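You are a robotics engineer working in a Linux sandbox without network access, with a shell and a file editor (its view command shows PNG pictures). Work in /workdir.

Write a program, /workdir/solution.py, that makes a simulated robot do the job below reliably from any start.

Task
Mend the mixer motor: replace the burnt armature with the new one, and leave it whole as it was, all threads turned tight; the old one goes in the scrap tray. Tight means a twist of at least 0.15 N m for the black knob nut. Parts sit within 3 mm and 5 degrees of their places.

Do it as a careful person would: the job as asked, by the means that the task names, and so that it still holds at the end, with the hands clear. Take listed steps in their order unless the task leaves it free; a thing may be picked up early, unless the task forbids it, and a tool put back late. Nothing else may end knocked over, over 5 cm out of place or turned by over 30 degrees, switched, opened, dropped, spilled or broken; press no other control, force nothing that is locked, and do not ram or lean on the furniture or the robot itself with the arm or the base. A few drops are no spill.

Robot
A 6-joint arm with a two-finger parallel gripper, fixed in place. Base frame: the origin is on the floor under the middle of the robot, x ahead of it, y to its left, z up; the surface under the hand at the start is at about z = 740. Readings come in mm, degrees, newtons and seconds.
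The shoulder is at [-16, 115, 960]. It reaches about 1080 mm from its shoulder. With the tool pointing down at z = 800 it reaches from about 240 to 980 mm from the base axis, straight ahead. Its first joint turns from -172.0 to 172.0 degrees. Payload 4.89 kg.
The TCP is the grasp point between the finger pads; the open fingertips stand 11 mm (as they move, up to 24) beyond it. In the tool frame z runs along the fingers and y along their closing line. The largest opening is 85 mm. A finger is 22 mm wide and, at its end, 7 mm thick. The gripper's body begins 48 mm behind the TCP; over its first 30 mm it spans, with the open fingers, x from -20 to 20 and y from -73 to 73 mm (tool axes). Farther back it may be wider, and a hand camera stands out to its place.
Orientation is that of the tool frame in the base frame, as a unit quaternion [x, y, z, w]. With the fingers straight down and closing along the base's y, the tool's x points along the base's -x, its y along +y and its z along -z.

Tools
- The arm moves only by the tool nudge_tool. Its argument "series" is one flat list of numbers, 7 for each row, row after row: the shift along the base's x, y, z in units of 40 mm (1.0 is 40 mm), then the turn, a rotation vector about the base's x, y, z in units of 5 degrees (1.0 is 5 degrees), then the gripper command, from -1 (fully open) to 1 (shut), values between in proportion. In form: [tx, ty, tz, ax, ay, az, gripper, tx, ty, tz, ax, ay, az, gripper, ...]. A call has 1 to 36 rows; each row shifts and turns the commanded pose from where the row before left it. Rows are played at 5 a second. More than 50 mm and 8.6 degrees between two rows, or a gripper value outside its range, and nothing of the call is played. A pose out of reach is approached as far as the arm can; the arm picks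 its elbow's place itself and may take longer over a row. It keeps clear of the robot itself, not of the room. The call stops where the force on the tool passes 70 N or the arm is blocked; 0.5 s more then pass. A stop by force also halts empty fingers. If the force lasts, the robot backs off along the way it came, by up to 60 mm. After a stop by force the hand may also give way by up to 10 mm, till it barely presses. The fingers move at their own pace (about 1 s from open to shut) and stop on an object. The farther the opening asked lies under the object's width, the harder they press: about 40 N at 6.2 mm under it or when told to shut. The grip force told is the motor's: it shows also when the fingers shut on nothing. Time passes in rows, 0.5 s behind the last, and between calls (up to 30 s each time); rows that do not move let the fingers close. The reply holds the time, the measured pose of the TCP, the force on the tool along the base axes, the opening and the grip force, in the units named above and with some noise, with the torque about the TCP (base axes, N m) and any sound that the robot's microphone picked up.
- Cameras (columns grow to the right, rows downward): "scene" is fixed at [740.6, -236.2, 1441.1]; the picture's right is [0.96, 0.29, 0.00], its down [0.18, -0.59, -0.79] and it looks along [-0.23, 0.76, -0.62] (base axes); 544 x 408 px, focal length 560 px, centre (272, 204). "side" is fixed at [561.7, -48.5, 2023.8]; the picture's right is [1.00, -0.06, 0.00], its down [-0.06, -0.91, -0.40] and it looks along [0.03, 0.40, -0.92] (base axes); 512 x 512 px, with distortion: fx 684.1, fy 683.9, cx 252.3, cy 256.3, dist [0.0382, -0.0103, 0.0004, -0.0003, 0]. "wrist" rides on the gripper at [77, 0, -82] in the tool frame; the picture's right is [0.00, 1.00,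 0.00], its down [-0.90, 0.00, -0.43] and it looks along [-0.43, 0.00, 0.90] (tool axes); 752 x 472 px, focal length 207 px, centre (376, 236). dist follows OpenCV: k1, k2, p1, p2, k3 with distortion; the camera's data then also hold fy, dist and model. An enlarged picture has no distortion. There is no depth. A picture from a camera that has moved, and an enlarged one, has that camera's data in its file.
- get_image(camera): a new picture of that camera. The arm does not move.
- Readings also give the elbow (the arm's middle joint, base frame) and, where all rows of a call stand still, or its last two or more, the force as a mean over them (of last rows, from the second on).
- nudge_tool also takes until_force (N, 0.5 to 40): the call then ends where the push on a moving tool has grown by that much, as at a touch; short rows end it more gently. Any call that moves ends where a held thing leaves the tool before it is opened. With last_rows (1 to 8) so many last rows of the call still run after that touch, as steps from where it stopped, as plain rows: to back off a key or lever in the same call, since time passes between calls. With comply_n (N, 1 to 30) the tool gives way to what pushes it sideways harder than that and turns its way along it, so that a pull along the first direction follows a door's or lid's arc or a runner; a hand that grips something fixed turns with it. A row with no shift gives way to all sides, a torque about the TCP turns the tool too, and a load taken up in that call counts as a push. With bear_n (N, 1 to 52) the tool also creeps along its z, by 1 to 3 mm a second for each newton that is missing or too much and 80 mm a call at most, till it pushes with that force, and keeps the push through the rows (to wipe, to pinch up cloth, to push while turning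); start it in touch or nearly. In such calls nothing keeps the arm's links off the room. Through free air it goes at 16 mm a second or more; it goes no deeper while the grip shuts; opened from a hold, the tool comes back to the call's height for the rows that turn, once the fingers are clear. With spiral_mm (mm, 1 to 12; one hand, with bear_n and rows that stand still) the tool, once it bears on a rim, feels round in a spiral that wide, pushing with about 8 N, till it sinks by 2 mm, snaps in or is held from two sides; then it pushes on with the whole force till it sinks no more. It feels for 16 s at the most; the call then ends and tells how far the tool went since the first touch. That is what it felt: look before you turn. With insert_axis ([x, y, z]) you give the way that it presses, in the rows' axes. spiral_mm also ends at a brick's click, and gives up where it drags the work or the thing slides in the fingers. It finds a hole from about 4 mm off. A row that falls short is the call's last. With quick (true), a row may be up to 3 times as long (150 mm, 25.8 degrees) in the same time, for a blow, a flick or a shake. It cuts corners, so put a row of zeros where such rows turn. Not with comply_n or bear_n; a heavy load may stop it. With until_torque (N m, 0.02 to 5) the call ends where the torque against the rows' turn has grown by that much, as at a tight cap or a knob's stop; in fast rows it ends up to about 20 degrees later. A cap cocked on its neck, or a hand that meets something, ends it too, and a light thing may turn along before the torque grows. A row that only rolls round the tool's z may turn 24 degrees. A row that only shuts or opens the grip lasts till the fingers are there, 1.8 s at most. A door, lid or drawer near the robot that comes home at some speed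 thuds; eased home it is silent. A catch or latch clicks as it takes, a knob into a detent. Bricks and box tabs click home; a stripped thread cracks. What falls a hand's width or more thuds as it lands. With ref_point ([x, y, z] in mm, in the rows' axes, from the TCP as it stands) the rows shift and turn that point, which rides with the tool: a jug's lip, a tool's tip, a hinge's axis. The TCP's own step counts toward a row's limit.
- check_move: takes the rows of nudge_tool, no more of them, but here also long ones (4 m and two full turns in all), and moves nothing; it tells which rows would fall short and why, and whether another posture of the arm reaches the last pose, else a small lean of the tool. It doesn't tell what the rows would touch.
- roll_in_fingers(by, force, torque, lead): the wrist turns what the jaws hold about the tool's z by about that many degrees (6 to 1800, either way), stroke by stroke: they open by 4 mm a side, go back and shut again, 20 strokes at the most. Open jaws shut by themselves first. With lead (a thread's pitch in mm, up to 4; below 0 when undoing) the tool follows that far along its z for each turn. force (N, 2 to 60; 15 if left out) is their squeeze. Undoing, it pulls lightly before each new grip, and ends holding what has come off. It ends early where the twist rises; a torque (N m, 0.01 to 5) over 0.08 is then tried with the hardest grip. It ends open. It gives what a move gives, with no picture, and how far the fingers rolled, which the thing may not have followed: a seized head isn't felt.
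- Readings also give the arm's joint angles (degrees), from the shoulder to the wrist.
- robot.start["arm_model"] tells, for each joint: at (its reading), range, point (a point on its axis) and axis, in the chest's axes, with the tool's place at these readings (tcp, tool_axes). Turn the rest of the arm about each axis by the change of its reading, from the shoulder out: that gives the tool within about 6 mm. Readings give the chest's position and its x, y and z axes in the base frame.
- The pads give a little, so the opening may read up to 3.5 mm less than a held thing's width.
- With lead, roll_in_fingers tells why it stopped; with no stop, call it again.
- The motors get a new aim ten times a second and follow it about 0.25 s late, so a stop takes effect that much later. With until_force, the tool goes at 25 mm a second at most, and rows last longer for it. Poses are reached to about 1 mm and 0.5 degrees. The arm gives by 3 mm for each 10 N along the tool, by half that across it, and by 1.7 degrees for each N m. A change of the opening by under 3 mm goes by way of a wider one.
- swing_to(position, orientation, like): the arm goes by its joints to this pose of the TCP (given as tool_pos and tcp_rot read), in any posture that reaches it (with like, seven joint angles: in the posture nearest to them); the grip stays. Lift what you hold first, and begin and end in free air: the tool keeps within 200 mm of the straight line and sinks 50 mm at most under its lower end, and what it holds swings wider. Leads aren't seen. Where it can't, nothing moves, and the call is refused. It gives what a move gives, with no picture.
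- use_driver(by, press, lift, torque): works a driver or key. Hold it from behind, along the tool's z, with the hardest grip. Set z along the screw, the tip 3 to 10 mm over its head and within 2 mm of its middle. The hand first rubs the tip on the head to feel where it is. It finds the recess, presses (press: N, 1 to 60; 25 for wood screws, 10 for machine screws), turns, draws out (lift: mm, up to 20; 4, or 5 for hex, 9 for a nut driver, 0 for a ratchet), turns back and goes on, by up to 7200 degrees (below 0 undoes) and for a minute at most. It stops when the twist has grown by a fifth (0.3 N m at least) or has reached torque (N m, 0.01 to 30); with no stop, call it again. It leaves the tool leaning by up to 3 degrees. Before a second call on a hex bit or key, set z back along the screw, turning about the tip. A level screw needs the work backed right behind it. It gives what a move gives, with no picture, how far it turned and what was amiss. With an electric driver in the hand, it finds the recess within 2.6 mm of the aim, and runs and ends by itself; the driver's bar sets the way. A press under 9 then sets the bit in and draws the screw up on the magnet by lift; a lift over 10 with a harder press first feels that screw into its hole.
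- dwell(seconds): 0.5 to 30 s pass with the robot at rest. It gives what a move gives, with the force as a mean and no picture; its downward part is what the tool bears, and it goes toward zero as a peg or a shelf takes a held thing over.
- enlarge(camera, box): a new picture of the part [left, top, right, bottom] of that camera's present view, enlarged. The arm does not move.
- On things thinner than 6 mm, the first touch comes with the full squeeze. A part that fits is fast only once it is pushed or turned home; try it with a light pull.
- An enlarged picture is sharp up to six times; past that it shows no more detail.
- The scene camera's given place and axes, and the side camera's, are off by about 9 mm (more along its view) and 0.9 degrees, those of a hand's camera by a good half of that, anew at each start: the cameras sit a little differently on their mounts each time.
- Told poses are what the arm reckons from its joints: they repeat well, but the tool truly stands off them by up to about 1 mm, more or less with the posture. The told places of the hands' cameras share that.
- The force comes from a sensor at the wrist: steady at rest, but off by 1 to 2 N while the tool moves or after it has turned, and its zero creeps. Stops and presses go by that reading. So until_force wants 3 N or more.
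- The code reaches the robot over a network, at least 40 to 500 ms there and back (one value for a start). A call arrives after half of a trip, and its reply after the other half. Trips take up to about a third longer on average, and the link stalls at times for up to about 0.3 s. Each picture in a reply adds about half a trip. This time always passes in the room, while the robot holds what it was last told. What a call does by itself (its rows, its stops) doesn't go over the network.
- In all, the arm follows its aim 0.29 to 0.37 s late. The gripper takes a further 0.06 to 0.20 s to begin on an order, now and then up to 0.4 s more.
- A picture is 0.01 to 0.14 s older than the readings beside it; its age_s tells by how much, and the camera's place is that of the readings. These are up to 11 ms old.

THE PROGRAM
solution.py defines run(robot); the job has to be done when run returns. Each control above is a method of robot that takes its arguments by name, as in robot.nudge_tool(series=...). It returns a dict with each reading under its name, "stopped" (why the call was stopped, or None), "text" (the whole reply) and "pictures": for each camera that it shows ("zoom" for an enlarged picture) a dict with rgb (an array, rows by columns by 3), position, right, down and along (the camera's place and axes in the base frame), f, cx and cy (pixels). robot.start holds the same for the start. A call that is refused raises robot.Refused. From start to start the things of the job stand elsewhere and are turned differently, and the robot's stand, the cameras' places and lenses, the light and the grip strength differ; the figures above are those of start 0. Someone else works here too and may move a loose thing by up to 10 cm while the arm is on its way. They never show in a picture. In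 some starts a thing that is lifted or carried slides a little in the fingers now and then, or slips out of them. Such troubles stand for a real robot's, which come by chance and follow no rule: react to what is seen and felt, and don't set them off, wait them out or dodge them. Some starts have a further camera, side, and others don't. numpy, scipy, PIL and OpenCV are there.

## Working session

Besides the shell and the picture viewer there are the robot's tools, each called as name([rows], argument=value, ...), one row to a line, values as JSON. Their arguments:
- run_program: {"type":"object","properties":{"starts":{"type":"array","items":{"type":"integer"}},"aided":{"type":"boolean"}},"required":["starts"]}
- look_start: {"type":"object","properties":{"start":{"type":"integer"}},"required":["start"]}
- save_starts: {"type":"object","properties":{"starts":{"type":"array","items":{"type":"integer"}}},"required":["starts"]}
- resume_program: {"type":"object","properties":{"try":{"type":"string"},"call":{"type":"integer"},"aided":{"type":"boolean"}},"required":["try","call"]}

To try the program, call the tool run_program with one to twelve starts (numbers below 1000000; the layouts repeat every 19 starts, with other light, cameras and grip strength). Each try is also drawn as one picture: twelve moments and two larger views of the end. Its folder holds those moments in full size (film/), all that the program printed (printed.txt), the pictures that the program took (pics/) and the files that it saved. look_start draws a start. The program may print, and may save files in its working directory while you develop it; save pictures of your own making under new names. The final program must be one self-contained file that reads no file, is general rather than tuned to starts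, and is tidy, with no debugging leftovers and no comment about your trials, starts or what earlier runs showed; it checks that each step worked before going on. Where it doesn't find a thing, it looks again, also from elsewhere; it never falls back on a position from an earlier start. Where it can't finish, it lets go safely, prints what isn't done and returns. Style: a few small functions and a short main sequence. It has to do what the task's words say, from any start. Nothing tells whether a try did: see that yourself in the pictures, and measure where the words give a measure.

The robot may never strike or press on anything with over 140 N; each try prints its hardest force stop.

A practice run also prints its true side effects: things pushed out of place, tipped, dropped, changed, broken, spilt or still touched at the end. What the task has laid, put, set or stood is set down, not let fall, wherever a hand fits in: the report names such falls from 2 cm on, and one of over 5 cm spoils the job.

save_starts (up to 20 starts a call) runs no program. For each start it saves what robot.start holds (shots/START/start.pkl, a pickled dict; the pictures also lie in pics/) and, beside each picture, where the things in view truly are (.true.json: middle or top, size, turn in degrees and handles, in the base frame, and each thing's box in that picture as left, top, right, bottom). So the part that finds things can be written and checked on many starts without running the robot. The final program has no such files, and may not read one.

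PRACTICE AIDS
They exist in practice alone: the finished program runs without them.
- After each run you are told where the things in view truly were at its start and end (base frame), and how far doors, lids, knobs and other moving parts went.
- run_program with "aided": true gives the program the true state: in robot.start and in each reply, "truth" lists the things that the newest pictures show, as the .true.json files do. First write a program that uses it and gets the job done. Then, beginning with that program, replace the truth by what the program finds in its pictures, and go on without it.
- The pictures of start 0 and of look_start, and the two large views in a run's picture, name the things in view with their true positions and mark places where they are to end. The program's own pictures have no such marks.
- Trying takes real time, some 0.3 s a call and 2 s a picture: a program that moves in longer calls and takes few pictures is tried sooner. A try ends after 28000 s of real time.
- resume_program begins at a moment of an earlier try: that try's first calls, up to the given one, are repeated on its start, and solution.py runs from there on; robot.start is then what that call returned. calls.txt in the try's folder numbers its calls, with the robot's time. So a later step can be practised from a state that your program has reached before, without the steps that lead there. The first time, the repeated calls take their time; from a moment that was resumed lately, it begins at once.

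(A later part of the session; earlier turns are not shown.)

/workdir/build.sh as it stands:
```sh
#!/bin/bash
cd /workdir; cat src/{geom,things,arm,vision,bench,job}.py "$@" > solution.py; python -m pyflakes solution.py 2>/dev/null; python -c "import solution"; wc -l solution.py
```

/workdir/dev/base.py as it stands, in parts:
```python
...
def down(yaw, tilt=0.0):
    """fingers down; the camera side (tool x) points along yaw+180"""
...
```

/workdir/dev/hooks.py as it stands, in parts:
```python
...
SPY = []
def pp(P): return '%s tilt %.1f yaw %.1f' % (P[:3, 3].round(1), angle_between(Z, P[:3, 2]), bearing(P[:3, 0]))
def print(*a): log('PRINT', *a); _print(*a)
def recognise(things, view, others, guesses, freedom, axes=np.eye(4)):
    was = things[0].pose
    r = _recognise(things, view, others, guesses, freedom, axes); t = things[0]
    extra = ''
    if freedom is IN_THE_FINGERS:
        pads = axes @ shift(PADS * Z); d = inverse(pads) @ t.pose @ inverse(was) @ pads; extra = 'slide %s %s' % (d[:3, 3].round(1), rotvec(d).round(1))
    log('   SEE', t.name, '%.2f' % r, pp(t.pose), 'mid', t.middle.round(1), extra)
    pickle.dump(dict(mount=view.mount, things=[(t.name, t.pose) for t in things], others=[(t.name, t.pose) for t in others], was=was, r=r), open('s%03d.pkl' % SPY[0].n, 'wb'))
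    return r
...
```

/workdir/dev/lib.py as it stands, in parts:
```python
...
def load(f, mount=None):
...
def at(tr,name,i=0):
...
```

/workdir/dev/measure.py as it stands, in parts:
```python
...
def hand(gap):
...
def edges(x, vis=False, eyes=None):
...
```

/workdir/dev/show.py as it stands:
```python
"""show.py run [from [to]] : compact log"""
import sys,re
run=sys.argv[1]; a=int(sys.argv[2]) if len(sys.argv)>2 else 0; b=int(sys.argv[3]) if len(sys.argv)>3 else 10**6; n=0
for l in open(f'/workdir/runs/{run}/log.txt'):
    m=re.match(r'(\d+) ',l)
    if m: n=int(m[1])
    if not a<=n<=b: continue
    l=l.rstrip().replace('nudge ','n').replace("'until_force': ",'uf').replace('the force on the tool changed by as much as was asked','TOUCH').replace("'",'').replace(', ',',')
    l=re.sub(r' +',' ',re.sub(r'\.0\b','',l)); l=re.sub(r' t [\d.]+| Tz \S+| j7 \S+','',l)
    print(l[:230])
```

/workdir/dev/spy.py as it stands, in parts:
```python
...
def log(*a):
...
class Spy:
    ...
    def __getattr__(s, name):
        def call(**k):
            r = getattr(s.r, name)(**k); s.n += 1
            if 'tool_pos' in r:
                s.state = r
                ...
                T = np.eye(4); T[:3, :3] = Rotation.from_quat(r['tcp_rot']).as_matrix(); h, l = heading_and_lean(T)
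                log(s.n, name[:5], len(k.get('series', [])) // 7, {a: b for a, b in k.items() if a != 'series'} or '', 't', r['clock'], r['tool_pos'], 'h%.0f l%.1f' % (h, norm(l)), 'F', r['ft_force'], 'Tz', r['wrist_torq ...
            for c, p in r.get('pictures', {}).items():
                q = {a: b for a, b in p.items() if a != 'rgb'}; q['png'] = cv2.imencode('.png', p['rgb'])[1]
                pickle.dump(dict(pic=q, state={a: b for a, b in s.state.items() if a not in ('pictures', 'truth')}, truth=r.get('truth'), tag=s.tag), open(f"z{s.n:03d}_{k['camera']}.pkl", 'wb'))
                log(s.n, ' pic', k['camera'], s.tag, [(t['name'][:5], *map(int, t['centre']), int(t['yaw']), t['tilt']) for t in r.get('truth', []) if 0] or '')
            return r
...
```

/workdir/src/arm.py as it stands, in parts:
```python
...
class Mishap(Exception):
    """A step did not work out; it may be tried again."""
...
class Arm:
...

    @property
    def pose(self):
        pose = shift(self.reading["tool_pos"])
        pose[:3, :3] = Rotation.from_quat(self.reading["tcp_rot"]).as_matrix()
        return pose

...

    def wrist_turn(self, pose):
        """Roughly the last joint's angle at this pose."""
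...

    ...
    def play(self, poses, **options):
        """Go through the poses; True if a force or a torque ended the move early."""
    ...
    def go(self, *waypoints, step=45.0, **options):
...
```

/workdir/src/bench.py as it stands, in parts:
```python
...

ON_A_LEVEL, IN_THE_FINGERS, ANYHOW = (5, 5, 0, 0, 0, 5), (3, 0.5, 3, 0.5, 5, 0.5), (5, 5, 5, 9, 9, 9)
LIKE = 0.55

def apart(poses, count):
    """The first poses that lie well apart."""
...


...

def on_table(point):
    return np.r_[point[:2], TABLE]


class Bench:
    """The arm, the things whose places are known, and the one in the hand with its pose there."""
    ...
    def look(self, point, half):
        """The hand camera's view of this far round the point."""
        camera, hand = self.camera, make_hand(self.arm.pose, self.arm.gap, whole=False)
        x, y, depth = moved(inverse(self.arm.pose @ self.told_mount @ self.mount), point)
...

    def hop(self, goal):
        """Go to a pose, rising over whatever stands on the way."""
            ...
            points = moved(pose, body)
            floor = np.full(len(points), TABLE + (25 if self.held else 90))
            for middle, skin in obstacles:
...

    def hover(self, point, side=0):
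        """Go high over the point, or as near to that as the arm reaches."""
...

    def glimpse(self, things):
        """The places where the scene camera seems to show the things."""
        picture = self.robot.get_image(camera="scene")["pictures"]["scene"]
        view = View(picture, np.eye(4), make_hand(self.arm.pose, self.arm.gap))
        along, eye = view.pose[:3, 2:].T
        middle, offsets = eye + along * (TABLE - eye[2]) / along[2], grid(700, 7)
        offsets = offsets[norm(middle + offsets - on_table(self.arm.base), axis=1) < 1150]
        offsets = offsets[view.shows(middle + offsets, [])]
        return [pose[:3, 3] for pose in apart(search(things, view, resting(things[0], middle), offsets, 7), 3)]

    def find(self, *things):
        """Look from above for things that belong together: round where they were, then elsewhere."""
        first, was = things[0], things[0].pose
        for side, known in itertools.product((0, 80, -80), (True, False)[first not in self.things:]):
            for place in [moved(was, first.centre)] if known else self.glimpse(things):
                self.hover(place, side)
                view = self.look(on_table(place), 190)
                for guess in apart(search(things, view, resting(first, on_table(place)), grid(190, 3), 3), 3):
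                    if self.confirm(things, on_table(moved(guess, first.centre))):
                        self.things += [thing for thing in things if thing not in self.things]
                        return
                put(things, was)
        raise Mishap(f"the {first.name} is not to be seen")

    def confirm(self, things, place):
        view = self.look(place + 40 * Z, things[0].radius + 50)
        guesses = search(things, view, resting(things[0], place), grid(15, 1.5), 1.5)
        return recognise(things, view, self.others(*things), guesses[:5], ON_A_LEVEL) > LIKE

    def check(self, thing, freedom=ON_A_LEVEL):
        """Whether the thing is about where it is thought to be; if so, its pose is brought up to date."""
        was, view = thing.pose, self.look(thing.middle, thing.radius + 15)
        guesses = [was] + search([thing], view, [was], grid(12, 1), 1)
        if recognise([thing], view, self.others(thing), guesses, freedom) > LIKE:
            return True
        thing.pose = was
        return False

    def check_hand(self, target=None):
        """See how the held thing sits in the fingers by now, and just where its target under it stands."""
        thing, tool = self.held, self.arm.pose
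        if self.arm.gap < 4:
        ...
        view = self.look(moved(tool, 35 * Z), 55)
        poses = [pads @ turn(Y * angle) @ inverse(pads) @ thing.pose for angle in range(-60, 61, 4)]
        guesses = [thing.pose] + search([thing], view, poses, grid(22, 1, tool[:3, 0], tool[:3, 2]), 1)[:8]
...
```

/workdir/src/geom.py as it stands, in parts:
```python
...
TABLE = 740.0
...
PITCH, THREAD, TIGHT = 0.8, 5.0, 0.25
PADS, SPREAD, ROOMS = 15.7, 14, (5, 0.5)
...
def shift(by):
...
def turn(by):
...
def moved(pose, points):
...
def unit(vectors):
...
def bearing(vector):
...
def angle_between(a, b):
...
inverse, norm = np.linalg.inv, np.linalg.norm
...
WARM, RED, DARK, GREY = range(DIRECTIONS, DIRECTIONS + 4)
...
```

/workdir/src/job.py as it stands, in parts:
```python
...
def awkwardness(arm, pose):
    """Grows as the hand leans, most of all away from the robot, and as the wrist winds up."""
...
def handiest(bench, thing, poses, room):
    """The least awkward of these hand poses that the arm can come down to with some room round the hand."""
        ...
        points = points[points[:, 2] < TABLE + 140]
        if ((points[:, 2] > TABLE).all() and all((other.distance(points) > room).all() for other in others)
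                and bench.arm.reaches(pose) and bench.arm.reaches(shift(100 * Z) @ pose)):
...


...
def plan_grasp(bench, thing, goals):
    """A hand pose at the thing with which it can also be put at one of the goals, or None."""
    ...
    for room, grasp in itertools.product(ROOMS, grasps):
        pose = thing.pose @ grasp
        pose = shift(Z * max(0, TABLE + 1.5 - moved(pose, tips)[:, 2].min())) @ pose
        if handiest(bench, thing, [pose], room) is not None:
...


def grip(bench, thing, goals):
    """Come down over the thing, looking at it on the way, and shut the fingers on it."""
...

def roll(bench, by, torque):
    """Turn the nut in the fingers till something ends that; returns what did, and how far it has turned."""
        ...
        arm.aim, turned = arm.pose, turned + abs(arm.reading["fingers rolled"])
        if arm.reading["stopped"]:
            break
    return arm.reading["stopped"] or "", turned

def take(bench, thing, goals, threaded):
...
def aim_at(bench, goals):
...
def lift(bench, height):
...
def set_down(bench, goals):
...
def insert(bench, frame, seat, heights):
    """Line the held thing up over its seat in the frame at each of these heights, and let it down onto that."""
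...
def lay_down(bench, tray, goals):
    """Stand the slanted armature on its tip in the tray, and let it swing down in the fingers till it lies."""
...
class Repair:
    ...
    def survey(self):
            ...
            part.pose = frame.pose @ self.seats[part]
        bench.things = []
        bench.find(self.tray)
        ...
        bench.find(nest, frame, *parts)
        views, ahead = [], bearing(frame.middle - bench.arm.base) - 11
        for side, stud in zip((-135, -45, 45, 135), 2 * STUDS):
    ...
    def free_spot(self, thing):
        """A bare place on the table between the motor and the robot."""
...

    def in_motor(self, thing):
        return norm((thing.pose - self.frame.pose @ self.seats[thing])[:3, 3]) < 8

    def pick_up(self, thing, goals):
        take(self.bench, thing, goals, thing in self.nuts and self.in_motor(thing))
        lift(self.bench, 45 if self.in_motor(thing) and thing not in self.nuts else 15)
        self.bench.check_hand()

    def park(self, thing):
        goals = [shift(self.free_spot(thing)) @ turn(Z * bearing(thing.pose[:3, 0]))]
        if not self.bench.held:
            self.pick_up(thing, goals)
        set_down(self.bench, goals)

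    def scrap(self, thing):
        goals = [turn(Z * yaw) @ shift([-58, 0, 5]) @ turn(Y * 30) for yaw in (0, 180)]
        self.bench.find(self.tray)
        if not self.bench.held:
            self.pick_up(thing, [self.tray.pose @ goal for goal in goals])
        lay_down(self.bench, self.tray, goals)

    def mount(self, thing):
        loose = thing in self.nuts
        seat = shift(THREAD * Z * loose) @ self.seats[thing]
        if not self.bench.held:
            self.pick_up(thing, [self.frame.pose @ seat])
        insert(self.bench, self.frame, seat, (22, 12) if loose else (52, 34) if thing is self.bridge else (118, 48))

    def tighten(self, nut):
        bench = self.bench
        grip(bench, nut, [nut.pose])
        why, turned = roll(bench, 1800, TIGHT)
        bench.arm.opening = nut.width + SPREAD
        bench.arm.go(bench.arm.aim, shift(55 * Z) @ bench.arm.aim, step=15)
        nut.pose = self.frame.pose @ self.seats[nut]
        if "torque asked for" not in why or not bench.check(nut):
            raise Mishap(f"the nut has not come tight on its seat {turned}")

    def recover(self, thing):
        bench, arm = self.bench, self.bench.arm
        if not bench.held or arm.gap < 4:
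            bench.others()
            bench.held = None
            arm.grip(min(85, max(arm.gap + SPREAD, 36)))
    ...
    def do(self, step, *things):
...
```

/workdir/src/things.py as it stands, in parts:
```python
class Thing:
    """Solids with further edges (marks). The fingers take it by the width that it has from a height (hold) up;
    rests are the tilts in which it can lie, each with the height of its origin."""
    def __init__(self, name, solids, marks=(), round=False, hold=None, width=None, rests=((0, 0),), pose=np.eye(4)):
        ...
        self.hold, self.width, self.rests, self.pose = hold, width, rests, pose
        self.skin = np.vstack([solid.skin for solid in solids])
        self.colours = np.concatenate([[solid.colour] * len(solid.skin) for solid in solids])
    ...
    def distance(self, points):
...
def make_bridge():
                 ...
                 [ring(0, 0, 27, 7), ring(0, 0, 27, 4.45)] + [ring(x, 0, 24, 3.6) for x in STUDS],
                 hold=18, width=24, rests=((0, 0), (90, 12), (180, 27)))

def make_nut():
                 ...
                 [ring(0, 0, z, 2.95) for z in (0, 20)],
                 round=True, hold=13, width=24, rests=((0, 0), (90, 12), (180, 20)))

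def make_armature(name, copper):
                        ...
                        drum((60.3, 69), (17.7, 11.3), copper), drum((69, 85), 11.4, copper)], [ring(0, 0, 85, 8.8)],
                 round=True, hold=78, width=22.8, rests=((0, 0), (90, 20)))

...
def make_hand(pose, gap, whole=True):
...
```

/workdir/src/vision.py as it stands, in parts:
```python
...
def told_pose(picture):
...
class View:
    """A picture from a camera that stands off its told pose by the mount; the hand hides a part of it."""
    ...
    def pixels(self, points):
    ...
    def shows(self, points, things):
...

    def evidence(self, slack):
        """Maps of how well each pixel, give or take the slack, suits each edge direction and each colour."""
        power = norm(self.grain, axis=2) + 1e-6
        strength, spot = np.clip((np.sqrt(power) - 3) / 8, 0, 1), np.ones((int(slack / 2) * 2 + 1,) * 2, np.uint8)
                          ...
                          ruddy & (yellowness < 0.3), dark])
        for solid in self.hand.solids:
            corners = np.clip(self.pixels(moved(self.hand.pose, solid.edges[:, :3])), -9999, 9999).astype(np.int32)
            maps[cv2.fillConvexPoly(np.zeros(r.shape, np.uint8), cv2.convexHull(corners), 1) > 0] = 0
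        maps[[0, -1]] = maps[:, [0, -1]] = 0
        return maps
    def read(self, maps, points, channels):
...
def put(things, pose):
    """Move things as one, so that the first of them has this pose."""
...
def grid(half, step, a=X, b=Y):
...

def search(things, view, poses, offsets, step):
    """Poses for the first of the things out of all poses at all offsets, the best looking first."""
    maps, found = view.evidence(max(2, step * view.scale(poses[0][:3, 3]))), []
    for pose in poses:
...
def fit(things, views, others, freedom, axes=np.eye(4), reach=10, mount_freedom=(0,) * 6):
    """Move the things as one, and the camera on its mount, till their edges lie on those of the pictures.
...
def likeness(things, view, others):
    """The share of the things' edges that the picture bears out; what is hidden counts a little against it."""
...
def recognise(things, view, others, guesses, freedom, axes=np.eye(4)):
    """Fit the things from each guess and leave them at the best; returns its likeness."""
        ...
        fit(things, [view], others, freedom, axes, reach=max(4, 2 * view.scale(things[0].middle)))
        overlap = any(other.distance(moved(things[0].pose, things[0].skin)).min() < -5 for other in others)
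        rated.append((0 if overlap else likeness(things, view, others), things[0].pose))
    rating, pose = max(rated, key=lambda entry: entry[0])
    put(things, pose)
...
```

View /tmp/b.png

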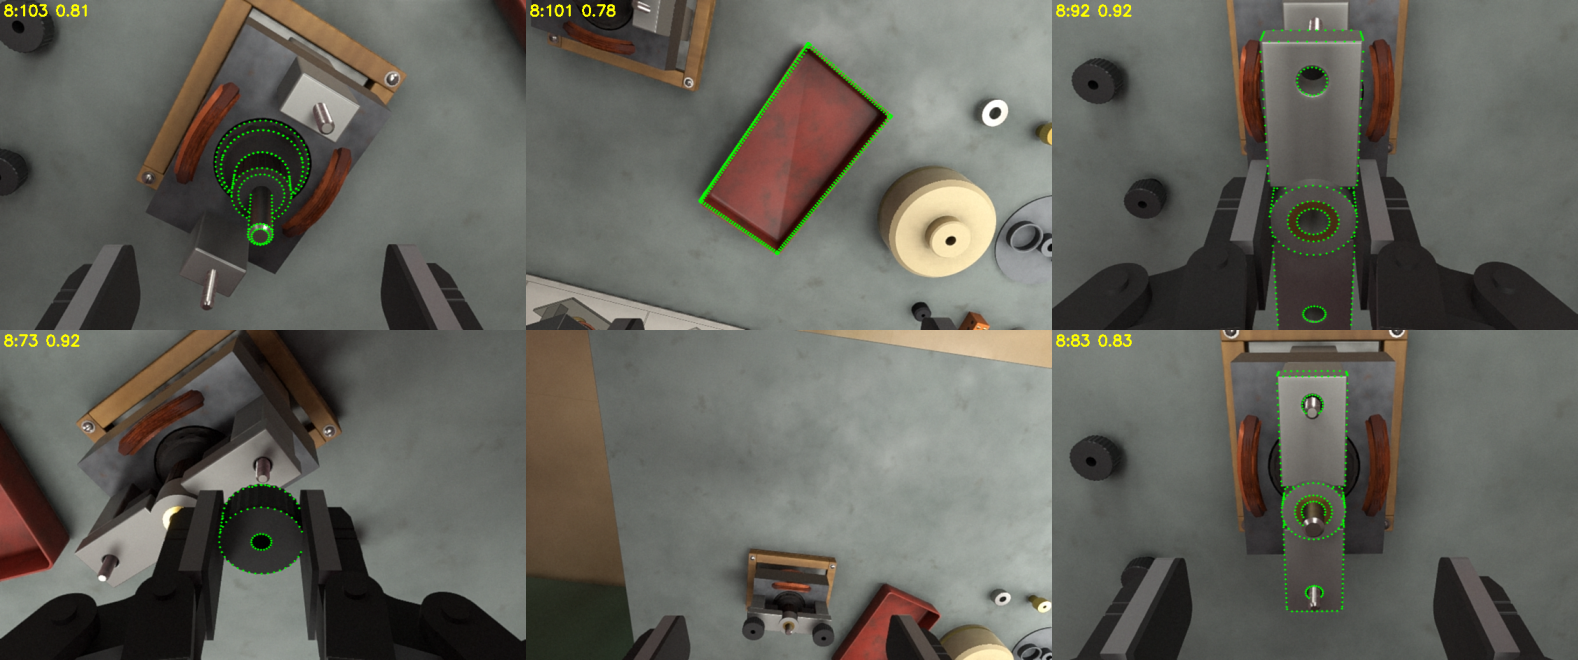

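```bash
cd /workdir && python - <<'EOF'
def sub(f,*pairs):
    s=open(f).read()
    for a,b in pairs:
        if isinstance(a,tuple):
            i=s.index(a[0]); j=s.index(a[1],i) if a[1] else len(s); s=s[:i]+b+s[j:]
        else:
            assert a in s,(f,a); s=s.replace(a,b)
    open(f,'w').write(s)
import inspect
open('dev/sub.py','w').write('''def sub(f,*pairs):
    s=open(f).read()
    for a,b in pairs:
        if isinstance(a,tuple):
            i=s.index(a[0]); j=s.index(a[1],i) if a[1] else len(s); s=s[:i]+b+s[j:]
        else:
            assert a in s,(f,a); s=s.replace(a,b)
    open(f,'w').write(s)
''')
sub('src/things.py',
 (('    """Solids with further','        self.skin = '),'''    """Solids with further edges (marks). The fingers take it by a width at a height (hold).
    Tilts are those in which it may be found, rests those in which it can be set down."""

    def __init__(self, name, solids, marks=(), round=False, hold=None, width=None, tilts=(0,), rests=(0,),
                 pose=np.eye(4)):
        self.name, self.solids, self.marks, self.round = name, solids, list(marks), round
        self.hold, self.width, self.tilts, self.rests, self.pose = hold, width, tilts, rests, pose
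'''),
 ('hold=18, width=24, rests=((0, 0), (90, 12), (180, 27))','hold=18, width=24, tilts=(0, 35, 70, 90, 135, 180)'),
 ('rests=((0, 0), (90, 12), (180, 20))','tilts=range(0, 181, 30), rests=(0, 90)'),
 ('rests=((0, 0), (90, 20))','tilts=range(0, 109, 18), rests=(90,)'))
sub('src/vision.py',
 (('        overlap = any(','    rating, pose = max'),'''        taken = any(other.hold and norm(other.middle - things[0].middle) < 12 for other in others)
        rated.append((0 if taken and things[0].hold else likeness(things, view, others), things[0].pose))
'''))
sub('src/bench.py',
 (('def apart(','def on_table'),'''def best_places(thing, poses):
    """The thing's middle at the first three poses that lie well apart."""
    places = []
    for place in (moved(pose, thing.centre) for pose in poses):
        if all(norm((place - other)[:2]) > 30 for other in places):
            places.append(place)
    return places[:3]


def resting(thing, place, tilts):
    """The poses, at these tilts, in which the thing touches the table with its middle over the place."""
    poses, step = [], min(20, 600 / thing.radius)
    for tilt in tilts:
        for yaw in np.arange(0, 360 if tilt % 180 else step if thing.round else 180, step):
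            pose = turn(Z * yaw) @ turn(X * tilt) @ shift(-thing.centre)
            poses.append(shift(on_table(place) - Z * moved(pose, thing.skin)[:, 2].min()) @ pose)
    return poses


'''),
 (('        camera, hand = self.camera','    def hop('),'''        camera = self.camera
        x, y, depth = moved(inverse(self.arm.pose @ self.told_mount @ self.mount), point)
        size, scale = camera["rgb"].shape[1::-1], camera["f"] / max(depth, 50)
        middle = np.clip([x * scale + camera["cx"], y * scale + camera["cy"]], 0, size)
        box = np.clip(middle + np.array([[-1], [1]]) * max(half * scale, 36), 0, size).astype(int)
        picture = self.robot.enlarge(camera="wrist", box=box.ravel().tolist())["pictures"]["zoom"]
        return View(picture, self.mount, make_hand(told_pose(picture) @ inverse(self.told_mount), self.arm.gap, False))

'''),
 ('25 if self.held else 90','25 if self.held else 135'),
 (('    def glimpse(','    def check('),'''    def glimpse(self, things):
        """The places where the scene camera seems to show the things."""
        picture = self.robot.get_image(camera="scene")["pictures"]["scene"]
        view = View(picture, np.eye(4), make_hand(self.arm.pose, self.arm.gap))
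        along, eye = view.pose[:3, 2:].T
        middle, offsets = eye + along * (TABLE - eye[2]) / along[2], grid(700, 7)
        offsets = offsets[norm(middle + offsets - on_table(self.arm.base), axis=1) < 1100]
        offsets = offsets[view.shows(middle + offsets, [])]
        return best_places(things[0], search(things, view, resting(things[0], middle, things[0].tilts), offsets, 7))

    def find(self, things, near=None):
        """Look from above for things that belong together: round where they were, then elsewhere."""
        first, was, near = things[0], things[0].pose, things[0].middle if near is None else near
        for side, elsewhere in ((0, False), (100, False), (0, True), (-100, False), (-100, True)):
            for place in self.glimpse(things) if elsewhere else [near]:
                self.hover(place, side)
                view, offsets = self.look(on_table(place), 190), grid(200, 4)
                if first.hold:
                    offsets = np.vstack([offsets] + [self.perches(on_table(place) + offsets + height * Z, first)
                                                     - on_table(place) for height in (30, 65, 105)])
                guesses = search(things, view, resting(first, place, first.tilts), offsets, 4)
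                if any(self.confirm(things, middle) for middle in best_places(first, guesses)):
                    self.things += [thing for thing in things if thing not in self.things]
                    return
        put(things, was)
        raise Mishap(f"the {first.name} is not to be seen")

    def perches(self, points, thing):
        """Those of the points where something else could bear the thing."""
        return points[np.min([other.distance(points) for other in self.others(thing)], axis=0) < 30]

    def confirm(self, things, middle):
        """Whether a close look bears out that the things are about here; a part must show from two sides."""
        first, others = things[0], self.others(*things)
        view = self.look(middle, first.radius + (25 if first.hold else 60))
        poses = [shift(middle - moved(pose, first.centre)) @ pose for pose in resting(first, middle, first.tilts)]
        offsets, sight = grid(12, 1.5), unit(middle - view.pose[:3, 3])
        if not first.hold:
            return recognise(things, view, others, search(things, view, poses, offsets, 1.5)[:5], ON_A_LEVEL) > LIKE
        offsets = np.vstack([offsets + depth * sight for depth in (-30, 0, 30, 60)])
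        if recognise(things, view, others, search(things, view, poses, offsets, 1.5)[:10], ANYHOW) < 0.9 * LIKE:
            return False
        self.hover(first.middle, 100 if self.arm.wrist_turn(self.arm.aim) > -50 else -50)
        views, sight = [view, self.look(first.middle, first.radius + 25)], unit(first.middle - view.pose[:3, 3])
        first.pose = search(things, views[1], [first.pose], np.arange(-50, 50)[:, None] * sight, 1.5)[0]
        fit(things, views, others, ANYHOW)
        return min(likeness(things, view, others) for view in views) > 0.9 * LIKE

'''),
 (('        thing, tool = self.held, self.arm.pose','        poses = [pads'),'''        thing = self.held
        if self.arm.gap < 4:
            raise Mishap(f"the {thing.name} has slipped out")
        view, others = self.look(moved(self.arm.pose, 35 * Z), 55), self.others(thing)
        tool = view.hand.pose
        thing.pose, pads = tool @ self.in_hand, tool @ shift(PADS * Z)
'''),
 ('(5, 5, 5, 9, 9, 9)','(9, 9, 15, 9, 9, 9)'))
sub('src/job.py',
 (('        pose = thing.pose @ grasp\n','def grip('),'''        for pose in (thing.pose, min(goals, key=lambda goal: awkwardness(bench.arm, goal @ grasp))):
            grasp = shift(pose[2, :3] * max(0, TABLE + 1 - moved(pose @ grasp, tips)[:, 2].min())) @ grasp
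        if all(handiest(bench, thing, [pose @ grasp for pose in poses], room) is not None
               for poses in ([thing.pose], goals)):
            return thing.pose @ grasp


'''),
 ('(points[:, 2] > TABLE).all()','(points[:, 2] > TABLE - 2).all()'),
 (('        bench.things = []','        views, ahead'),'''        groups, bench.things = ([self.tray], [self.stand, self.new], [nest, frame, *parts]), []
        for things, places in zip(groups, [bench.glimpse(things) for things in groups]):
            bench.find(things, places[0])
'''),
 (('    def pick_up(','    def do('),'''    def pick_up(self, thing, goals):
        """Get the thing into the fingers so that it can go to one of the goals, if need be by way of the table."""
        bench = self.bench
        if bench.held:
            return
        if plan_grasp(bench, thing, goals) is None:
            rests = resting(thing, self.free_spot(thing), thing.rests)
            self.take_out(thing, rests)
            set_down(bench, rests)
        self.take_out(thing, goals)

    def take_out(self, thing, goals):
        mounted = self.off_seat(thing) < 8
        take(self.bench, thing, goals, mounted and thing in self.nuts)
        lift(self.bench, 45 if mounted and thing not in self.nuts else 18)
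        self.bench.check_hand()

    def park(self, thing):
        goals = [shift(self.free_spot(thing)) @ turn(Z * bearing(self.frame.pose[:3, 0]))]
        self.pick_up(thing, goals)
        set_down(self.bench, goals)
        if not self.bench.check(thing):
            raise Mishap(f"the {thing.name} does not stand where it was set down")

    def scrap(self, thing):
        bench, tray = self.bench, self.tray
        goals = [turn(Z * yaw) @ shift([-58, 0, 6]) @ turn(Y * tilt) for yaw in (0, 180) for tilt in (30, 55)]
        bench.find([tray])
        self.pick_up(thing, [tray.pose @ goal for goal in goals])
        lay_down(bench, tray, goals)
        bench.find([thing])
        if (abs(moved(inverse(tray.pose), thing.middle)) > [60, 35, 32]).any():
            raise Mishap(f"the {thing.name} does not lie in the tray")

    def mount(self, thing):
        nut = thing in self.nuts
        seat = shift(THREAD * Z * nut) @ self.seats[thing]
        self.pick_up(thing, [self.frame.pose @ seat])
        insert(self.bench, self.frame, seat, (22, 12) if nut else (52, 34) if thing is self.bridge else (118, 48))
        if nut:
            self.tighten(thing)
        if not self.bench.check(thing, (2, 2, 5, 0, 0, 2)) or self.off_seat(thing) > 3:
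            raise Mishap(f"the {thing.name} does not sit in its place")

    def tighten(self, nut):
        bench = self.bench
        grip(bench, nut, [nut.pose])
        why, turned = roll(bench, 1800, TIGHT)
        bench.arm.opening = nut.width + SPREAD
        bench.arm.go(bench.arm.aim, shift(55 * Z) @ bench.arm.aim, step=15)
        if "torque asked for" not in why or turned < 0.7 * 360 * THREAD / PITCH:
            raise Mishap("the nut has not run down and come tight")
        nut.pose = shift(-THREAD * Z) @ nut.pose

    def recover(self, thing):
        bench, arm = self.bench, self.bench.arm
        if not bench.held or arm.gap < 4:
            bench.others()
            bench.held = None
            arm.grip(min(85, max(arm.gap + SPREAD, 36)))
            if thing:
                bench.find([thing])
        else:
            lift(bench, 20)

'''),
 (('    def in_motor(','    def pick_up'),'''    def off_seat(self, thing):
        return norm((thing.pose - self.frame.pose @ self.seats[thing])[:3, 3])

'''))
EOF
cat >> dev/hooks.py <<'EOF'
_confirm = Bench.confirm
def confirm(self, things, middle):
    r = _confirm(self, things, middle); log('   CONFIRM', r, middle.round(), pp(things[0].pose), 'mid', things[0].middle.round(1)); return r
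Bench.confirm = confirm
EOF
python - <<'EOF'
exec(open('/workdir/dev/sub.py').read())
sub('/workdir/dev/spy.py',("            for c, p in r.get('pictures', {}).items():\n","            for c, p in r.get('pictures', {}).items():\n                s.truth = r.get('truth') or []\n"))
sub('/workdir/dev/hooks.py',("    log('   SEE', t.name, '%.2f' % r, pp(t.pose), 'mid', t.middle.round(1), extra)","    log('   SEE', SPY[0].n, t.name, '%.2f' % r, vs(t), extra)"),
("pp(things[0].pose), 'mid', things[0].middle.round(1)); return r","vs(things[0])); return r"),
("def print(","""def vs(t):
    c = sorted([q for q in SPY[0].truth if t.name in q['name'] and 'centre' in q], key=lambda q: norm(t.middle - q['centre']))
    return '%s tilt %.1f' % (t.middle.round(), angle_between(Z, t.pose[:3, 2])) + (' err %s t%s' % ((t.middle - c[0]['centre']).round(1), c[0]['tilt']) if c else '')
def print("""))
EOF
./build.sh dev/spy.py dev/hooks.py
cat > dev/t6.py <<'EOF'
exec(open('/workdir/dev/lib.py').read())
cal=pickle.load(open('/tmp/cal.pkl','rb')); ims=[]
for s in (1,2,3,4,5,6,8,9,11,12,13,17):
    f=sorted(glob.glob(f'/workdir/runs/008_start{s}/z*wrist.pkl'))[-1]; v=load(f,cal[s][0]); a=make_armature('new',RED); t0=time.time()
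    r=search([a],v,resting(a,v.tool[:3,3],a.tilts),grid(200,4),4); t=at(v.truth,'new armature'); t1=time.time()
    l=recognise([a],v,[],r[:10],ANYHOW)
    print(s,[(p-t).round() for p in best_places(a,r)],'%.2f'%l,a.middle-t,'%.1f %.1f'%(t1-t0,time.time()-t1))
class R: pass
r=R(); r.start=pickle.load(open(f'/workdir/shots/0/start.pkl','rb')); j=Repair(r); b=j.bench; j.frame.pose=shift([574,348,740])@turn(Z*135); b.things=[j.frame]
d=lambda p:'None' if p is None else 'w%.0f l%.0f'%(b.arm.wrist_turn(p),angle_between(-Z,p[:3,2]))
for t,tilt in ((j.nuts[0],90),(j.nuts[0],180),(j.new,90)):
    for p in resting(t,np.array([480,250,0]),[tilt])[::5]:
        t.pose=p; t0=time.time(); goals=[j.frame.pose@j.seats[t]]; g=plan_grasp(b,t,goals); o=d(g)
        if g is None: goals=resting(t,np.array([450,300,0]),t.rests); g=plan_grasp(b,t,goals); o+=' via '+d(g)
        if g is not None: b.held,b.in_hand=t,inverse(g)@t.pose; o+=' -> '+d(aim_at(b,goals))+str(moved(b.in_hand,Z*t.hold)); b.held=None
        print(t.name,tilt,round(bearing(p[:3,2])),o,'%.1f'%(time.time()-t0))
EOF
python dev/t6.py
```

```text
998 solution.py
1 [array([168.,  67.,   9.]), array([ 0., -1.,  1.]), array([144.,  43.,   2.])] 0.64 [-0.56  1.06 -0.9 ] 24.0 0.5
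2 [array([-1., -2.,  0.]), array([ 87.,  98., -29.]), array([ 71.,  70., -36.])] 0.79 [ 0.42  0.   -0.26] 23.1 0.4
3 [array([-1.,  2.,  0.]), array([107., 110., -29.]), array([ 83.,  90., -36.])] 0.78 [-0.15  0.56 -0.02] 22.0 0.4
4 [array([158.,  32.,   9.]), array([ 2., -0.,  2.]), array([126.,  36.,   2.])] 0.72 [ 0.53  0.78 -0.45] 18.9 0.4
5 [array([153.,  59.,   9.]), array([ 1., -1.,  1.]), array([121.,  55.,   2.])] 0.72 [-0.43  0.11 -0.83] 20.4 0.4
6 [array([-0.,  0.,  0.]), array([104.,  92., -29.]), array([ 88.,  64., -36.])] 0.79 [-0.18 -0.94 -0.11] 20.6 0.4
8 [array([ 7.,  1., -2.]), array([ 75., 109., -29.]), array([-33., 209.,  -2.])] 0.78 [ 0.26 -0.23 -1.73] 21.5 0.5
9 [array([168.,  62.,   9.]), array([0., 2., 1.]), array([120., 150.,   9.])] 0.66 [-0.9   0.56 -0.05] 22.3 0.5
11 [array([-1., -2.,  0.]), array([ 99., 114., -29.]), array([ 71.,  90., -36.])] 0.78 [ 0.38 -0.32 -1.13] 22.5 0.5
12 [array([ 5.,  1., -2.]), array([-35., 229.,  -2.]), array([-19., 201.,  -2.])] 0.75 [ 1.45 -0.59 -3.62] 22.4 0.5
13 [array([-4.,  0., -2.]), array([108.,  92., -29.]), array([ 88., 176.,  -2.])] 0.81 [-1.16 -1.4   1.35] 22.7 0.5
17 [array([-2.,  0.,  0.]), array([ -6., 228., -37.]), array([ 78., 120., -29.])] 0.76 [-0.59  0.43  0.12] 21.4 0.5
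knob nut 90 -90 w-72 l45 -> w86 l45[-0.55  0.   19.65] 0.1
knob nut 90 10 w9 l30 -> w-3 l60[ 2.67  0.   18.86] 0.1
knob nut 90 110 w-88 l45 -> w-3 l45[ 0.55  0.   19.65] 0.1
knob nut 90 -150 w-10 l45 -> w86 l45[-0.55 -0.   19.65] 0.1
knob nut 180 -90 None via w78 l60 -> w-3 l30[-5.82 -0.   20.68] 4.7
new armature 90 -90 w-74 l45 -> w-111 l45[-2.25  0.   17.95] 0.1
new armature 90 -37 w54 l45 -> w69 l45[ 2.25  0.   17.95] 0.1
new armature 90 15 w-1 l33 -> w69 l60[ 3.38 -0.   17.65] 0.3
new armature 90 68 w-46 l30 -> w69 l60[ 3.38  0.   17.65] 0.1
new armature 90 120 w84 l45 -> w-111 l45[-2.25  0.   17.95] 0.1
new armature 90 173 w30 l45 -> w-111 l45[-2.25 -0.   17.95] 0.1
new armature 90 -135 w-26 l30 -> w-111 l60[-3.37 -0.   17.65] 0.2
```

```bash
cd /workdir && python - <<'EOF'
exec(open('/workdir/dev/sub.py').read())
sub('src/vision.py',
 ('def evidence(self, slack):','def evidence(self, slack, known=()):'),
 ('suits each edge direction and each colour."""','suits each edge direction and each colour.\n        What lies on known things counts less, what lies on the hand not at all."""'),
 (('        for solid in self.hand.solids:','        maps[[0, -1]]'),'''        maps[self.covered(known)] *= 0.7
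        maps[self.covered([self.hand])] = 0
'''),
 ('    def evidence(','''    def covered(self, things):
        mask = np.zeros(self.rgb.shape[:2], np.uint8)
        for thing in things:
            for solid in thing.solids:
                corners = np.clip(self.pixels(moved(thing.pose, solid.edges[:, :3])), -9999, 9999)
                cv2.fillConvexPoly(mask, cv2.convexHull(corners.astype(np.int32)), 1)
        return mask > 0

    def evidence('''),
 ('def search(things, view, poses, offsets, step):','def search(things, view, poses, offsets, step, known=()):'),
 ('view.scale(poses[0][:3, 3]))), []','view.scale(poses[0][:3, 3])), known), []'))
sub('src/bench.py',
 (('    def find(','    def confirm('),'''    def find(self, things, near=None):
        """Look from above for things that belong together: round where they were, then elsewhere."""
        first, was, near = things[0], things[0].pose, things[0].middle if near is None else near
        for side, elsewhere in ((0, False), (100, False), (0, True), (-100, False), (-100, True)):
            for place in self.glimpse(things) if elsewhere else [near]:
                self.hover(place, side)
                if self.confirm(things, place) or any(self.confirm(things, at) for at in self.scan(things, place)):
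                    self.things += [thing for thing in things if thing not in self.things]
                    return
        put(things, was)
        raise Mishap(f"the {first.name} is not to be seen")

    def scan(self, things, place):
        """Where round this place the hand camera seems to show the things; a part may lie on top of something."""
        first, others, place, offsets = things[0], self.others(*things), on_table(place), grid(200, 4)
        if first.hold:
            raised = np.vstack([offsets + height * Z for height in (30, 65, 105)])
            borne = np.min([other.distance(place + raised) for other in others], axis=0) < 25
            offsets = np.vstack([offsets, raised[borne]])
        poses = resting(first, place, first.tilts)
        return best_places(first, search(things, self.look(place, 190), poses, offsets, 4, others))

'''),('places[:3]','places[:4]'),('first three poses','first few poses'))
EOF
cat > dev/fast.py <<'EOF'


_roll = roll
def roll(bench, by, torque):
    arm, sign, turned = bench.arm, np.sign(by), 0
    def spin(to, lead=0, **k):
        d = to - arm.reading['joint angles'][-1]; n = int(abs(d) / 23.9) + 1
        arm.play([shift(-Z * lead * d * t / 360) @ turn_at(arm.aim, -d * t) for t in np.arange(1, n + 1) / n], **k); return abs(d)
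    def turn_at(p, d): return p @ turn(Z * -d)
    for i in range(6):
        arm.grip(36); spin(-sign * 158); arm.grip(0); turned += spin(sign * 158, PITCH)
    arm.grip(36); spin(0)
    why, more = _roll(bench, by, torque)
    return why, turned + more
EOF
./build.sh dev/spy.py dev/hooks.py dev/fast.py
```

```text
1021 solution.py
```

run_program(starts=[0,1,3,6,8,13], aided=true)

```text
start 0: the program ran to its end; ended at 206 s after 84 calls; force stops 0; side effects: none; picture: runs/013_start0/film.png
truly, at the start (base frame, mm): new armature middle [781.0, 332.0, 803.0], turned -63.0 degrees; bearing bridge middle [574.0, 348.0, 837.0], turned -45.0 degrees; black knob nut middle [546.0, 376.0, 858.0], turned -45.0 degrees; black knob nut middle [602.0, 320.0, 858.0], turned -45.0 degrees; burnt armature middle [574.0, 348.0, 807.0], turned -45.0 degrees; mixer scrap top [617.0, 518.0, 744.0], turned 121.0 degrees; mixer motor frame middle [574.0, 348.0, 802.0], turned -45.0 degrees; lock nut middle [334.0, 567.0, 747.0], turned -45.0 degrees; canopy middle [419.0, 638.0, 774.0], turned -45.0 degrees; thumb nut middle [293.0, 608.0, 752.0], turned -45.0 degrees; scrap tray middle [617.0, 518.0, 755.0], turned 121.0 degrees
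truly, at the end (base frame, mm): new armature middle [781.0, 332.0, 803.0], turned -63.0 degrees; bearing bridge middle [575.0, 348.0, 837.0], turned -45.0 degrees; black knob nut middle [546.0, 376.0, 863.0], turned 25.0 degrees; black knob nut middle [603.0, 320.0, 858.0], turned -45.0 degrees; burnt armature middle [575.0, 348.0, 807.0], turned -45.0 degrees; mixer scrap top [617.0, 518.0, 744.0], turned 121.0 degrees; mixer motor frame middle [575.0, 348.0, 802.0], turned -45.0 degrees; scrap tray middle [617.0, 518.0, 755.0], turned 121.0 degrees; armature stand middle [781.0, 332.0, 749.0], turned -63.0 degrees; canopy middle [419.0, 638.0, 774.0], turned -45.0 degrees; lock nut middle [334.0, 567.0, 747.0], turned -45.0 degrees
park: the knob nut is not to be seen in the fingers
park: the knob nut is not to be seen in the fingers
park: the knob nut is not to be seen in the fingers
park: the knob nut is not to be seen in the fingers
not done

start 1: the program ran to its end; ended at 203 s after 73 calls; force stops 0; side effects: none; picture: runs/013_start1/film.png
truly, at the start (base frame, mm): new armature middle [646.0, 436.0, 803.0], turned -42.0 degrees; bearing bridge middle [468.0, 454.0, 837.0], turned -45.0 degrees; black knob nut middle [440.0, 482.0, 858.0], turned -45.0 degrees; black knob nut middle [496.0, 426.0, 858.0], turned -45.0 degrees; burnt armature middle [468.0, 454.0, 807.0], turned -45.0 degrees; mixer scrap top [491.0, 644.0, 744.0], turned 44.0 degrees
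truly, at the end (base frame, mm): new armature middle [646.0, 436.0, 803.0], turned -42.0 degrees; bearing bridge middle [468.0, 454.0, 837.0], turned -45.0 degrees; black knob nut middle [440.0, 482.0, 863.0], turned 21.0 degrees; black knob nut middle [496.0, 426.0, 858.0], turned -45.0 degrees; burnt armature middle [468.0, 454.0, 807.0], turned -45.0 degrees; mixer scrap top [491.0, 644.0, 744.0], turned 44.0 degrees; mixer motor frame middle [468.0, 454.0, 802.0], turned -45.0 degrees; armature stand middle [646.0, 436.0, 749.0], turned -42.0 degrees; scrap tray middle [491.0, 644.0, 755.0], turned 44.0 degrees; canopy middle [312.0, 744.0, 774.0], turned -45.0 degrees; lock nut middle [227.0, 673.0, 747.0], turned -45.0 degrees; leaflet middle [687.0, 787.0, 873.0], turned -45.0 degrees
park: the knob nut is not to be seen in the fingers
park: the knob nut is not to be seen in the fingers
park: the knob nut is not to be seen in the fingers
park: the knob nut is not to be seen in the fingers
not done

start 3: the program ran to its end; ended at 207 s after 84 calls; force stops 0; side effects: none; picture: runs/013_start3/film.png
truly, at the start (base frame, mm): new armature middle [785.0, 433.0, 803.0], turned -49.0 degrees; bearing bridge middle [539.0, 383.0, 837.0], turned -45.0 degrees; black knob nut middle [511.0, 412.0, 858.0], turned -45.0 degrees; black knob nut middle [567.0, 355.0, 858.0], turned -45.0 degrees; burnt armature middle [539.0, 383.0, 807.0], turned -45.0 degrees; mixer scrap top [667.0, 515.0, 744.0], turned 133.0 degrees; mixer motor frame middle [539.0, 383.0, 802.0], turned -45.0 degrees; lock nut middle [298.0, 602.0, 747.0], turned -45.0 degrees; thumb nut middle [257.0, 643.0, 752.0], turned -45.0 degrees
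truly, at the end (base frame, mm): new armature middle [785.0, 433.0, 803.0], turned -49.0 degrees; bearing bridge middle [539.0, 383.0, 837.0], turned -45.0 degrees; black knob nut middle [510.0, 411.0, 863.0], turned 20.0 degrees; black knob nut middle [567.0, 355.0, 858.0], turned -45.0 degrees; burnt armature middle [539.0, 383.0, 807.0], turned -45.0 degrees; mixer scrap top [667.0, 515.0, 744.0], turned 133.0 degrees; mixer motor frame middle [539.0, 383.0, 802.0], turned -45.0 degrees; scrap tray middle [667.0, 515.0, 755.0], turned 133.0 degrees; armature stand middle [785.0, 433.0, 749.0], turned -49.0 degrees; canopy middle [383.0, 673.0, 774.0], turned -45.0 degrees; lock nut middle [298.0, 602.0, 747.0], turned -45.0 degrees; leaflet middle [809.0, 673.0, 873.0], turned -45.0 degrees
park: the knob nut is not to be seen in the fingers
park: the knob nut is not to be seen in the fingers
park: the knob nut is not to be seen in the fingers
park: the knob nut is not to be seen in the fingers
not done

start 6: the program ran to its end; ended at 205 s after 80 calls; force stops 0; side effects: none; picture: runs/013_start6/film.png
truly, at the start (base frame, mm): new armature middle [824.0, 438.0, 803.0], turned -48.0 degrees; bearing bridge middle [574.0, 419.0, 837.0], turned -45.0 degrees; black knob nut middle [546.0, 447.0, 858.0], turned -45.0 degrees; black knob nut middle [602.0, 390.0, 858.0], turned -45.0 degrees; burnt armature middle [574.0, 419.0, 807.0], turned -45.0 degrees; mixer scrap top [617.0, 595.0, 744.0], turned 34.0 degrees; thumb nut middle [253.0, 718.0, 752.0], turned -45.0 degrees; thumb nut middle [293.0, 679.0, 752.0], turned -45.0 degrees; thumb nut middle [214.0, 758.0, 752.0], turned -45.0 degrees; lock nut middle [334.0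, 638.0, 747.0], turned -45.0 degrees
truly, at the end (base frame, mm): new armature middle [824.0, 438.0, 803.0], turned -48.0 degrees; bearing bridge middle [574.0, 419.0, 837.0], turned -45.0 degrees; black knob nut middle [546.0, 447.0, 863.0], turned 23.0 degrees; black knob nut middle [602.0, 390.0, 858.0], turned -45.0 degrees; burnt armature middle [574.0, 419.0, 807.0], turned -45.0 degrees; mixer scrap top [617.0, 595.0, 744.0], turned 34.0 degrees; mixer motor frame middle [574.0, 419.0, 802.0], turned -45.0 degrees; scrap tray middle [617.0, 595.0, 755.0], turned 34.0 degrees; armature stand middle [824.0, 438.0, 749.0], turned -48.0 degrees; canopy middle [419.0, 709.0, 774.0], turned -45.0 degrees; leaflet middle [835.0, 683.0, 873.0], turned -41.0 degrees; lock nut middle [334.0, 638.0, 747.0], turned -45.0 degrees
park: the knob nut is not to be seen in the fingers
park: the knob nut is not to be seen in the fingers
park: the knob nut is not to be seen in the fingers
park: the knob nut is not to be seen in the fingers
not done

start 8: the program ran to its end; ended at 198 s after 77 calls; force stops 0; side effects: none; picture: runs/013_start8/film.png
truly, at the start (base frame, mm): new armature middle [784.0, 617.0, 803.0], turned -46.0 degrees; bearing bridge middle [503.0, 560.0, 837.0], turned -45.0 degrees; black knob nut middle [475.0, 588.0, 858.0], turned -45.0 degrees; black knob nut middle [532.0, 532.0, 858.0], turned -45.0 degrees; burnt armature middle [503.0, 560.0, 807.0], turned -45.0 degrees; mixer scrap top [446.0, 729.0, 744.0], turned 116.0 degrees; lock nut middle [263.0, 779.0, 747.0], turned -45.0 degrees; thumb nut middle [222.0, 820.0, 752.0], turned -45.0 degrees; mixer motor frame middle [503.0, 560.0, 802.0],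 turned -45.0 degrees; thumb nut middle [182.0, 860.0, 752.0], turned -45.0 degrees; canopy middle [348.0, 850.0, 774.0], turned -45.0 degrees; scrap tray middle [446.0, 729.0, 755.0], turned 116.0 degrees
truly, at the end (base frame, mm): new armature middle [784.0, 617.0, 803.0], turned -46.0 degrees; bearing bridge middle [503.0, 560.0, 837.0], turned -45.0 degrees; black knob nut middle [475.0, 588.0, 863.0], turned 13.0 degrees; black knob nut middle [532.0, 532.0, 858.0], turned -45.0 degrees; burnt armature middle [503.0, 560.0, 807.0], turned -45.0 degrees; mixer scrap top [446.0, 729.0, 744.0], turned 116.0 degrees; mixer motor frame middle [503.0, 560.0, 802.0], turned -45.0 degrees; scrap tray middle [446.0, 729.0, 755.0], turned 116.0 degrees; armature stand middle [784.0, 617.0, 749.0], turned -46.0 degrees; canopy middle [348.0, 850.0, 774.0], turned -45.0 degrees; lock nut middle [263.0, 779.0, 747.0], turned -45.0 degrees; leaflet middle [785.0, 828.0, 873.0], turned -45.0 degrees
park: the knob nut is not to be seen in the fingers
park: the knob nut is not to be seen in the fingers
park: the knob nut is not to be seen in the fingers
park: the knob nut is not to be seen in the fingers
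not done

start 13: the program ran to its end; ended at 187 s after 76 calls; force stops 0; side effects: none; picture: runs/013_start13/film.png
truly, at the start (base frame, mm): new armature middle [781.0, 490.0, 803.0], turned -24.0 degrees; bearing bridge middle [680.0, 454.0, 837.0], turned -45.0 degrees; black knob nut middle [652.0, 483.0, 858.0], turned -45.0 degrees; black knob nut middle [708.0, 426.0, 858.0], turned -45.0 degrees; burnt armature middle [680.0, 454.0, 807.0], turned -45.0 degrees; mixer scrap top [728.0, 629.0, 744.0], turned -40.0 degrees; mixer motor frame middle [680.0, 454.0, 802.0], turned -45.0 degrees
truly, at the end (base frame, mm): new armature middle [781.0, 490.0, 803.0], turned -24.0 degrees; bearing bridge middle [680.0, 454.0, 837.0], turned -45.0 degrees; black knob nut middle [652.0, 482.0, 863.0], turned 25.0 degrees; black knob nut middle [708.0, 426.0, 858.0], turned -45.0 degrees; burnt armature middle [680.0, 454.0, 807.0], turned -45.0 degrees; mixer scrap top [728.0, 629.0, 744.0], turned -40.0 degrees; mixer motor frame middle [680.0, 454.0, 802.0], turned -45.0 degrees; armature stand middle [781.0, 490.0, 749.0], turned -24.0 degrees; scrap tray middle [728.0, 629.0, 755.0], turned -40.0 degrees; canopy middle [524.0, 744.0, 774.0], turned -45.0 degrees; leaflet middle [951.0, 712.0, 873.0], turned -44.0 degrees; lock nut middle [440.0, 673.0, 747.0], turned -45.0 degrees
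park: the knob nut is not to be seen in the fingers
park: the knob nut is not to be seen in the fingers
park: the knob nut is not to be seen in the fingers
park: the knob nut is not to be seen in the fingers
not done
```

```bash
cd /workdir; python dev/show.py 013_start1 | grep -v " pic " | grep -A4 "roll_" | head; python dev/show.py 013_start1 | grep "SEE\|CAL" | head -8
python - <<'EOF'
exec(open('/workdir/dev/sub.py').read())
sub('src/arm.py',('    def wrist_turn(','''    @property
    def holding(self):
        return self.gap > 4 and self.reading["grasp_force"] > 5

    def wrist_turn('''))
sub('src/bench.py',('if self.arm.gap < 4:','if not self.arm.holding:'))
sub('src/job.py',('if not bench.held or arm.gap < 4:','if not (bench.held and arm.holding):'),
 ('''        if arm.reading["stopped"]:
            break
''','''        arm.opening = 0 if arm.holding else arm.gap
        if arm.reading["stopped"]:
            break
'''))
EOF
./build.sh dev/spy.py dev/hooks.py dev/fast.py
```

```text
53 roll_ 0 {by: -1800,lead: -0.8,torque: 0.6} [439.2,482.9,891.2] h-171 l0.3 F [-5.7,6.2,-2.1] gap 24.8 26.6 it has come off its thread and is still held [fingers rolled: -330,strokes: 3]
54 n4 {uf15} [438.9,482.8,909.3] h-171 l0.3 F [-0.3,-0.2,0.2] gap 36 0.1
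 SEE 55 knob nut 0.99 [440. 483. 863.] tilt 4.1 err [0.2 1. 0.1] t0 slide [ 1.6 0.3 26.9] [0. 4.7 0. ]
56 n25 [378.8,356.4,820.9] h30 l4.4 F [4,-3.3,0.9] gap 36 0.1
 SEE 57 knob nut 0.39 [415. 378. 800.] tilt 56.4 err [-80.6 -47.7 -58.1] t0 slide [-17. 0. -10.] [ 0. -56.5 0. ]
 SEE 5 scrap tray 0.82 [488. 651. 755.] tilt 0 err [-3.3 7.2 -0.3] t0
 SEE 7 armature stand 0.85 [644. 442. 749.] tilt 0 err [-1.7 5.7 -0. ] t0
 SEE 9 motor 0.62 [466. 460. 750.] tilt 0 err [ -2. 5.9 -52. ] t0
 CAL 0.82 [467.5 454.6 740. ] tilt 0 yaw 134.6 [-2.72 0.08 -6.74] [ 0.15 -0.43 0.2 ]
 SEE 21 knob nut 0.88 [439. 483. 858.] tilt 0 err [-0.6 0.8 0. ] t0
 SEE 55 knob nut 0.99 [440. 483. 863.] tilt 4.1 err [0.2 1. 0.1] t0 slide [ 1.6 0.3 26.9] [0. 4.7 0. ]
 SEE 57 knob nut 0.39 [415. 378. 800.] tilt 56.4 err [-80.6 -47.7 -58.1] t0 slide [-17. 0. -10.] [ 0. -56.5 0. ]
 SEE 62 knob nut 0.38 [415. 379. 801.] tilt 58.1 err [-81.4 -47.1 -56.6] t0 slide [-15.2 -0.5 -10.2] [ -0. -58.3 -0. ]
1026 solution.py
```

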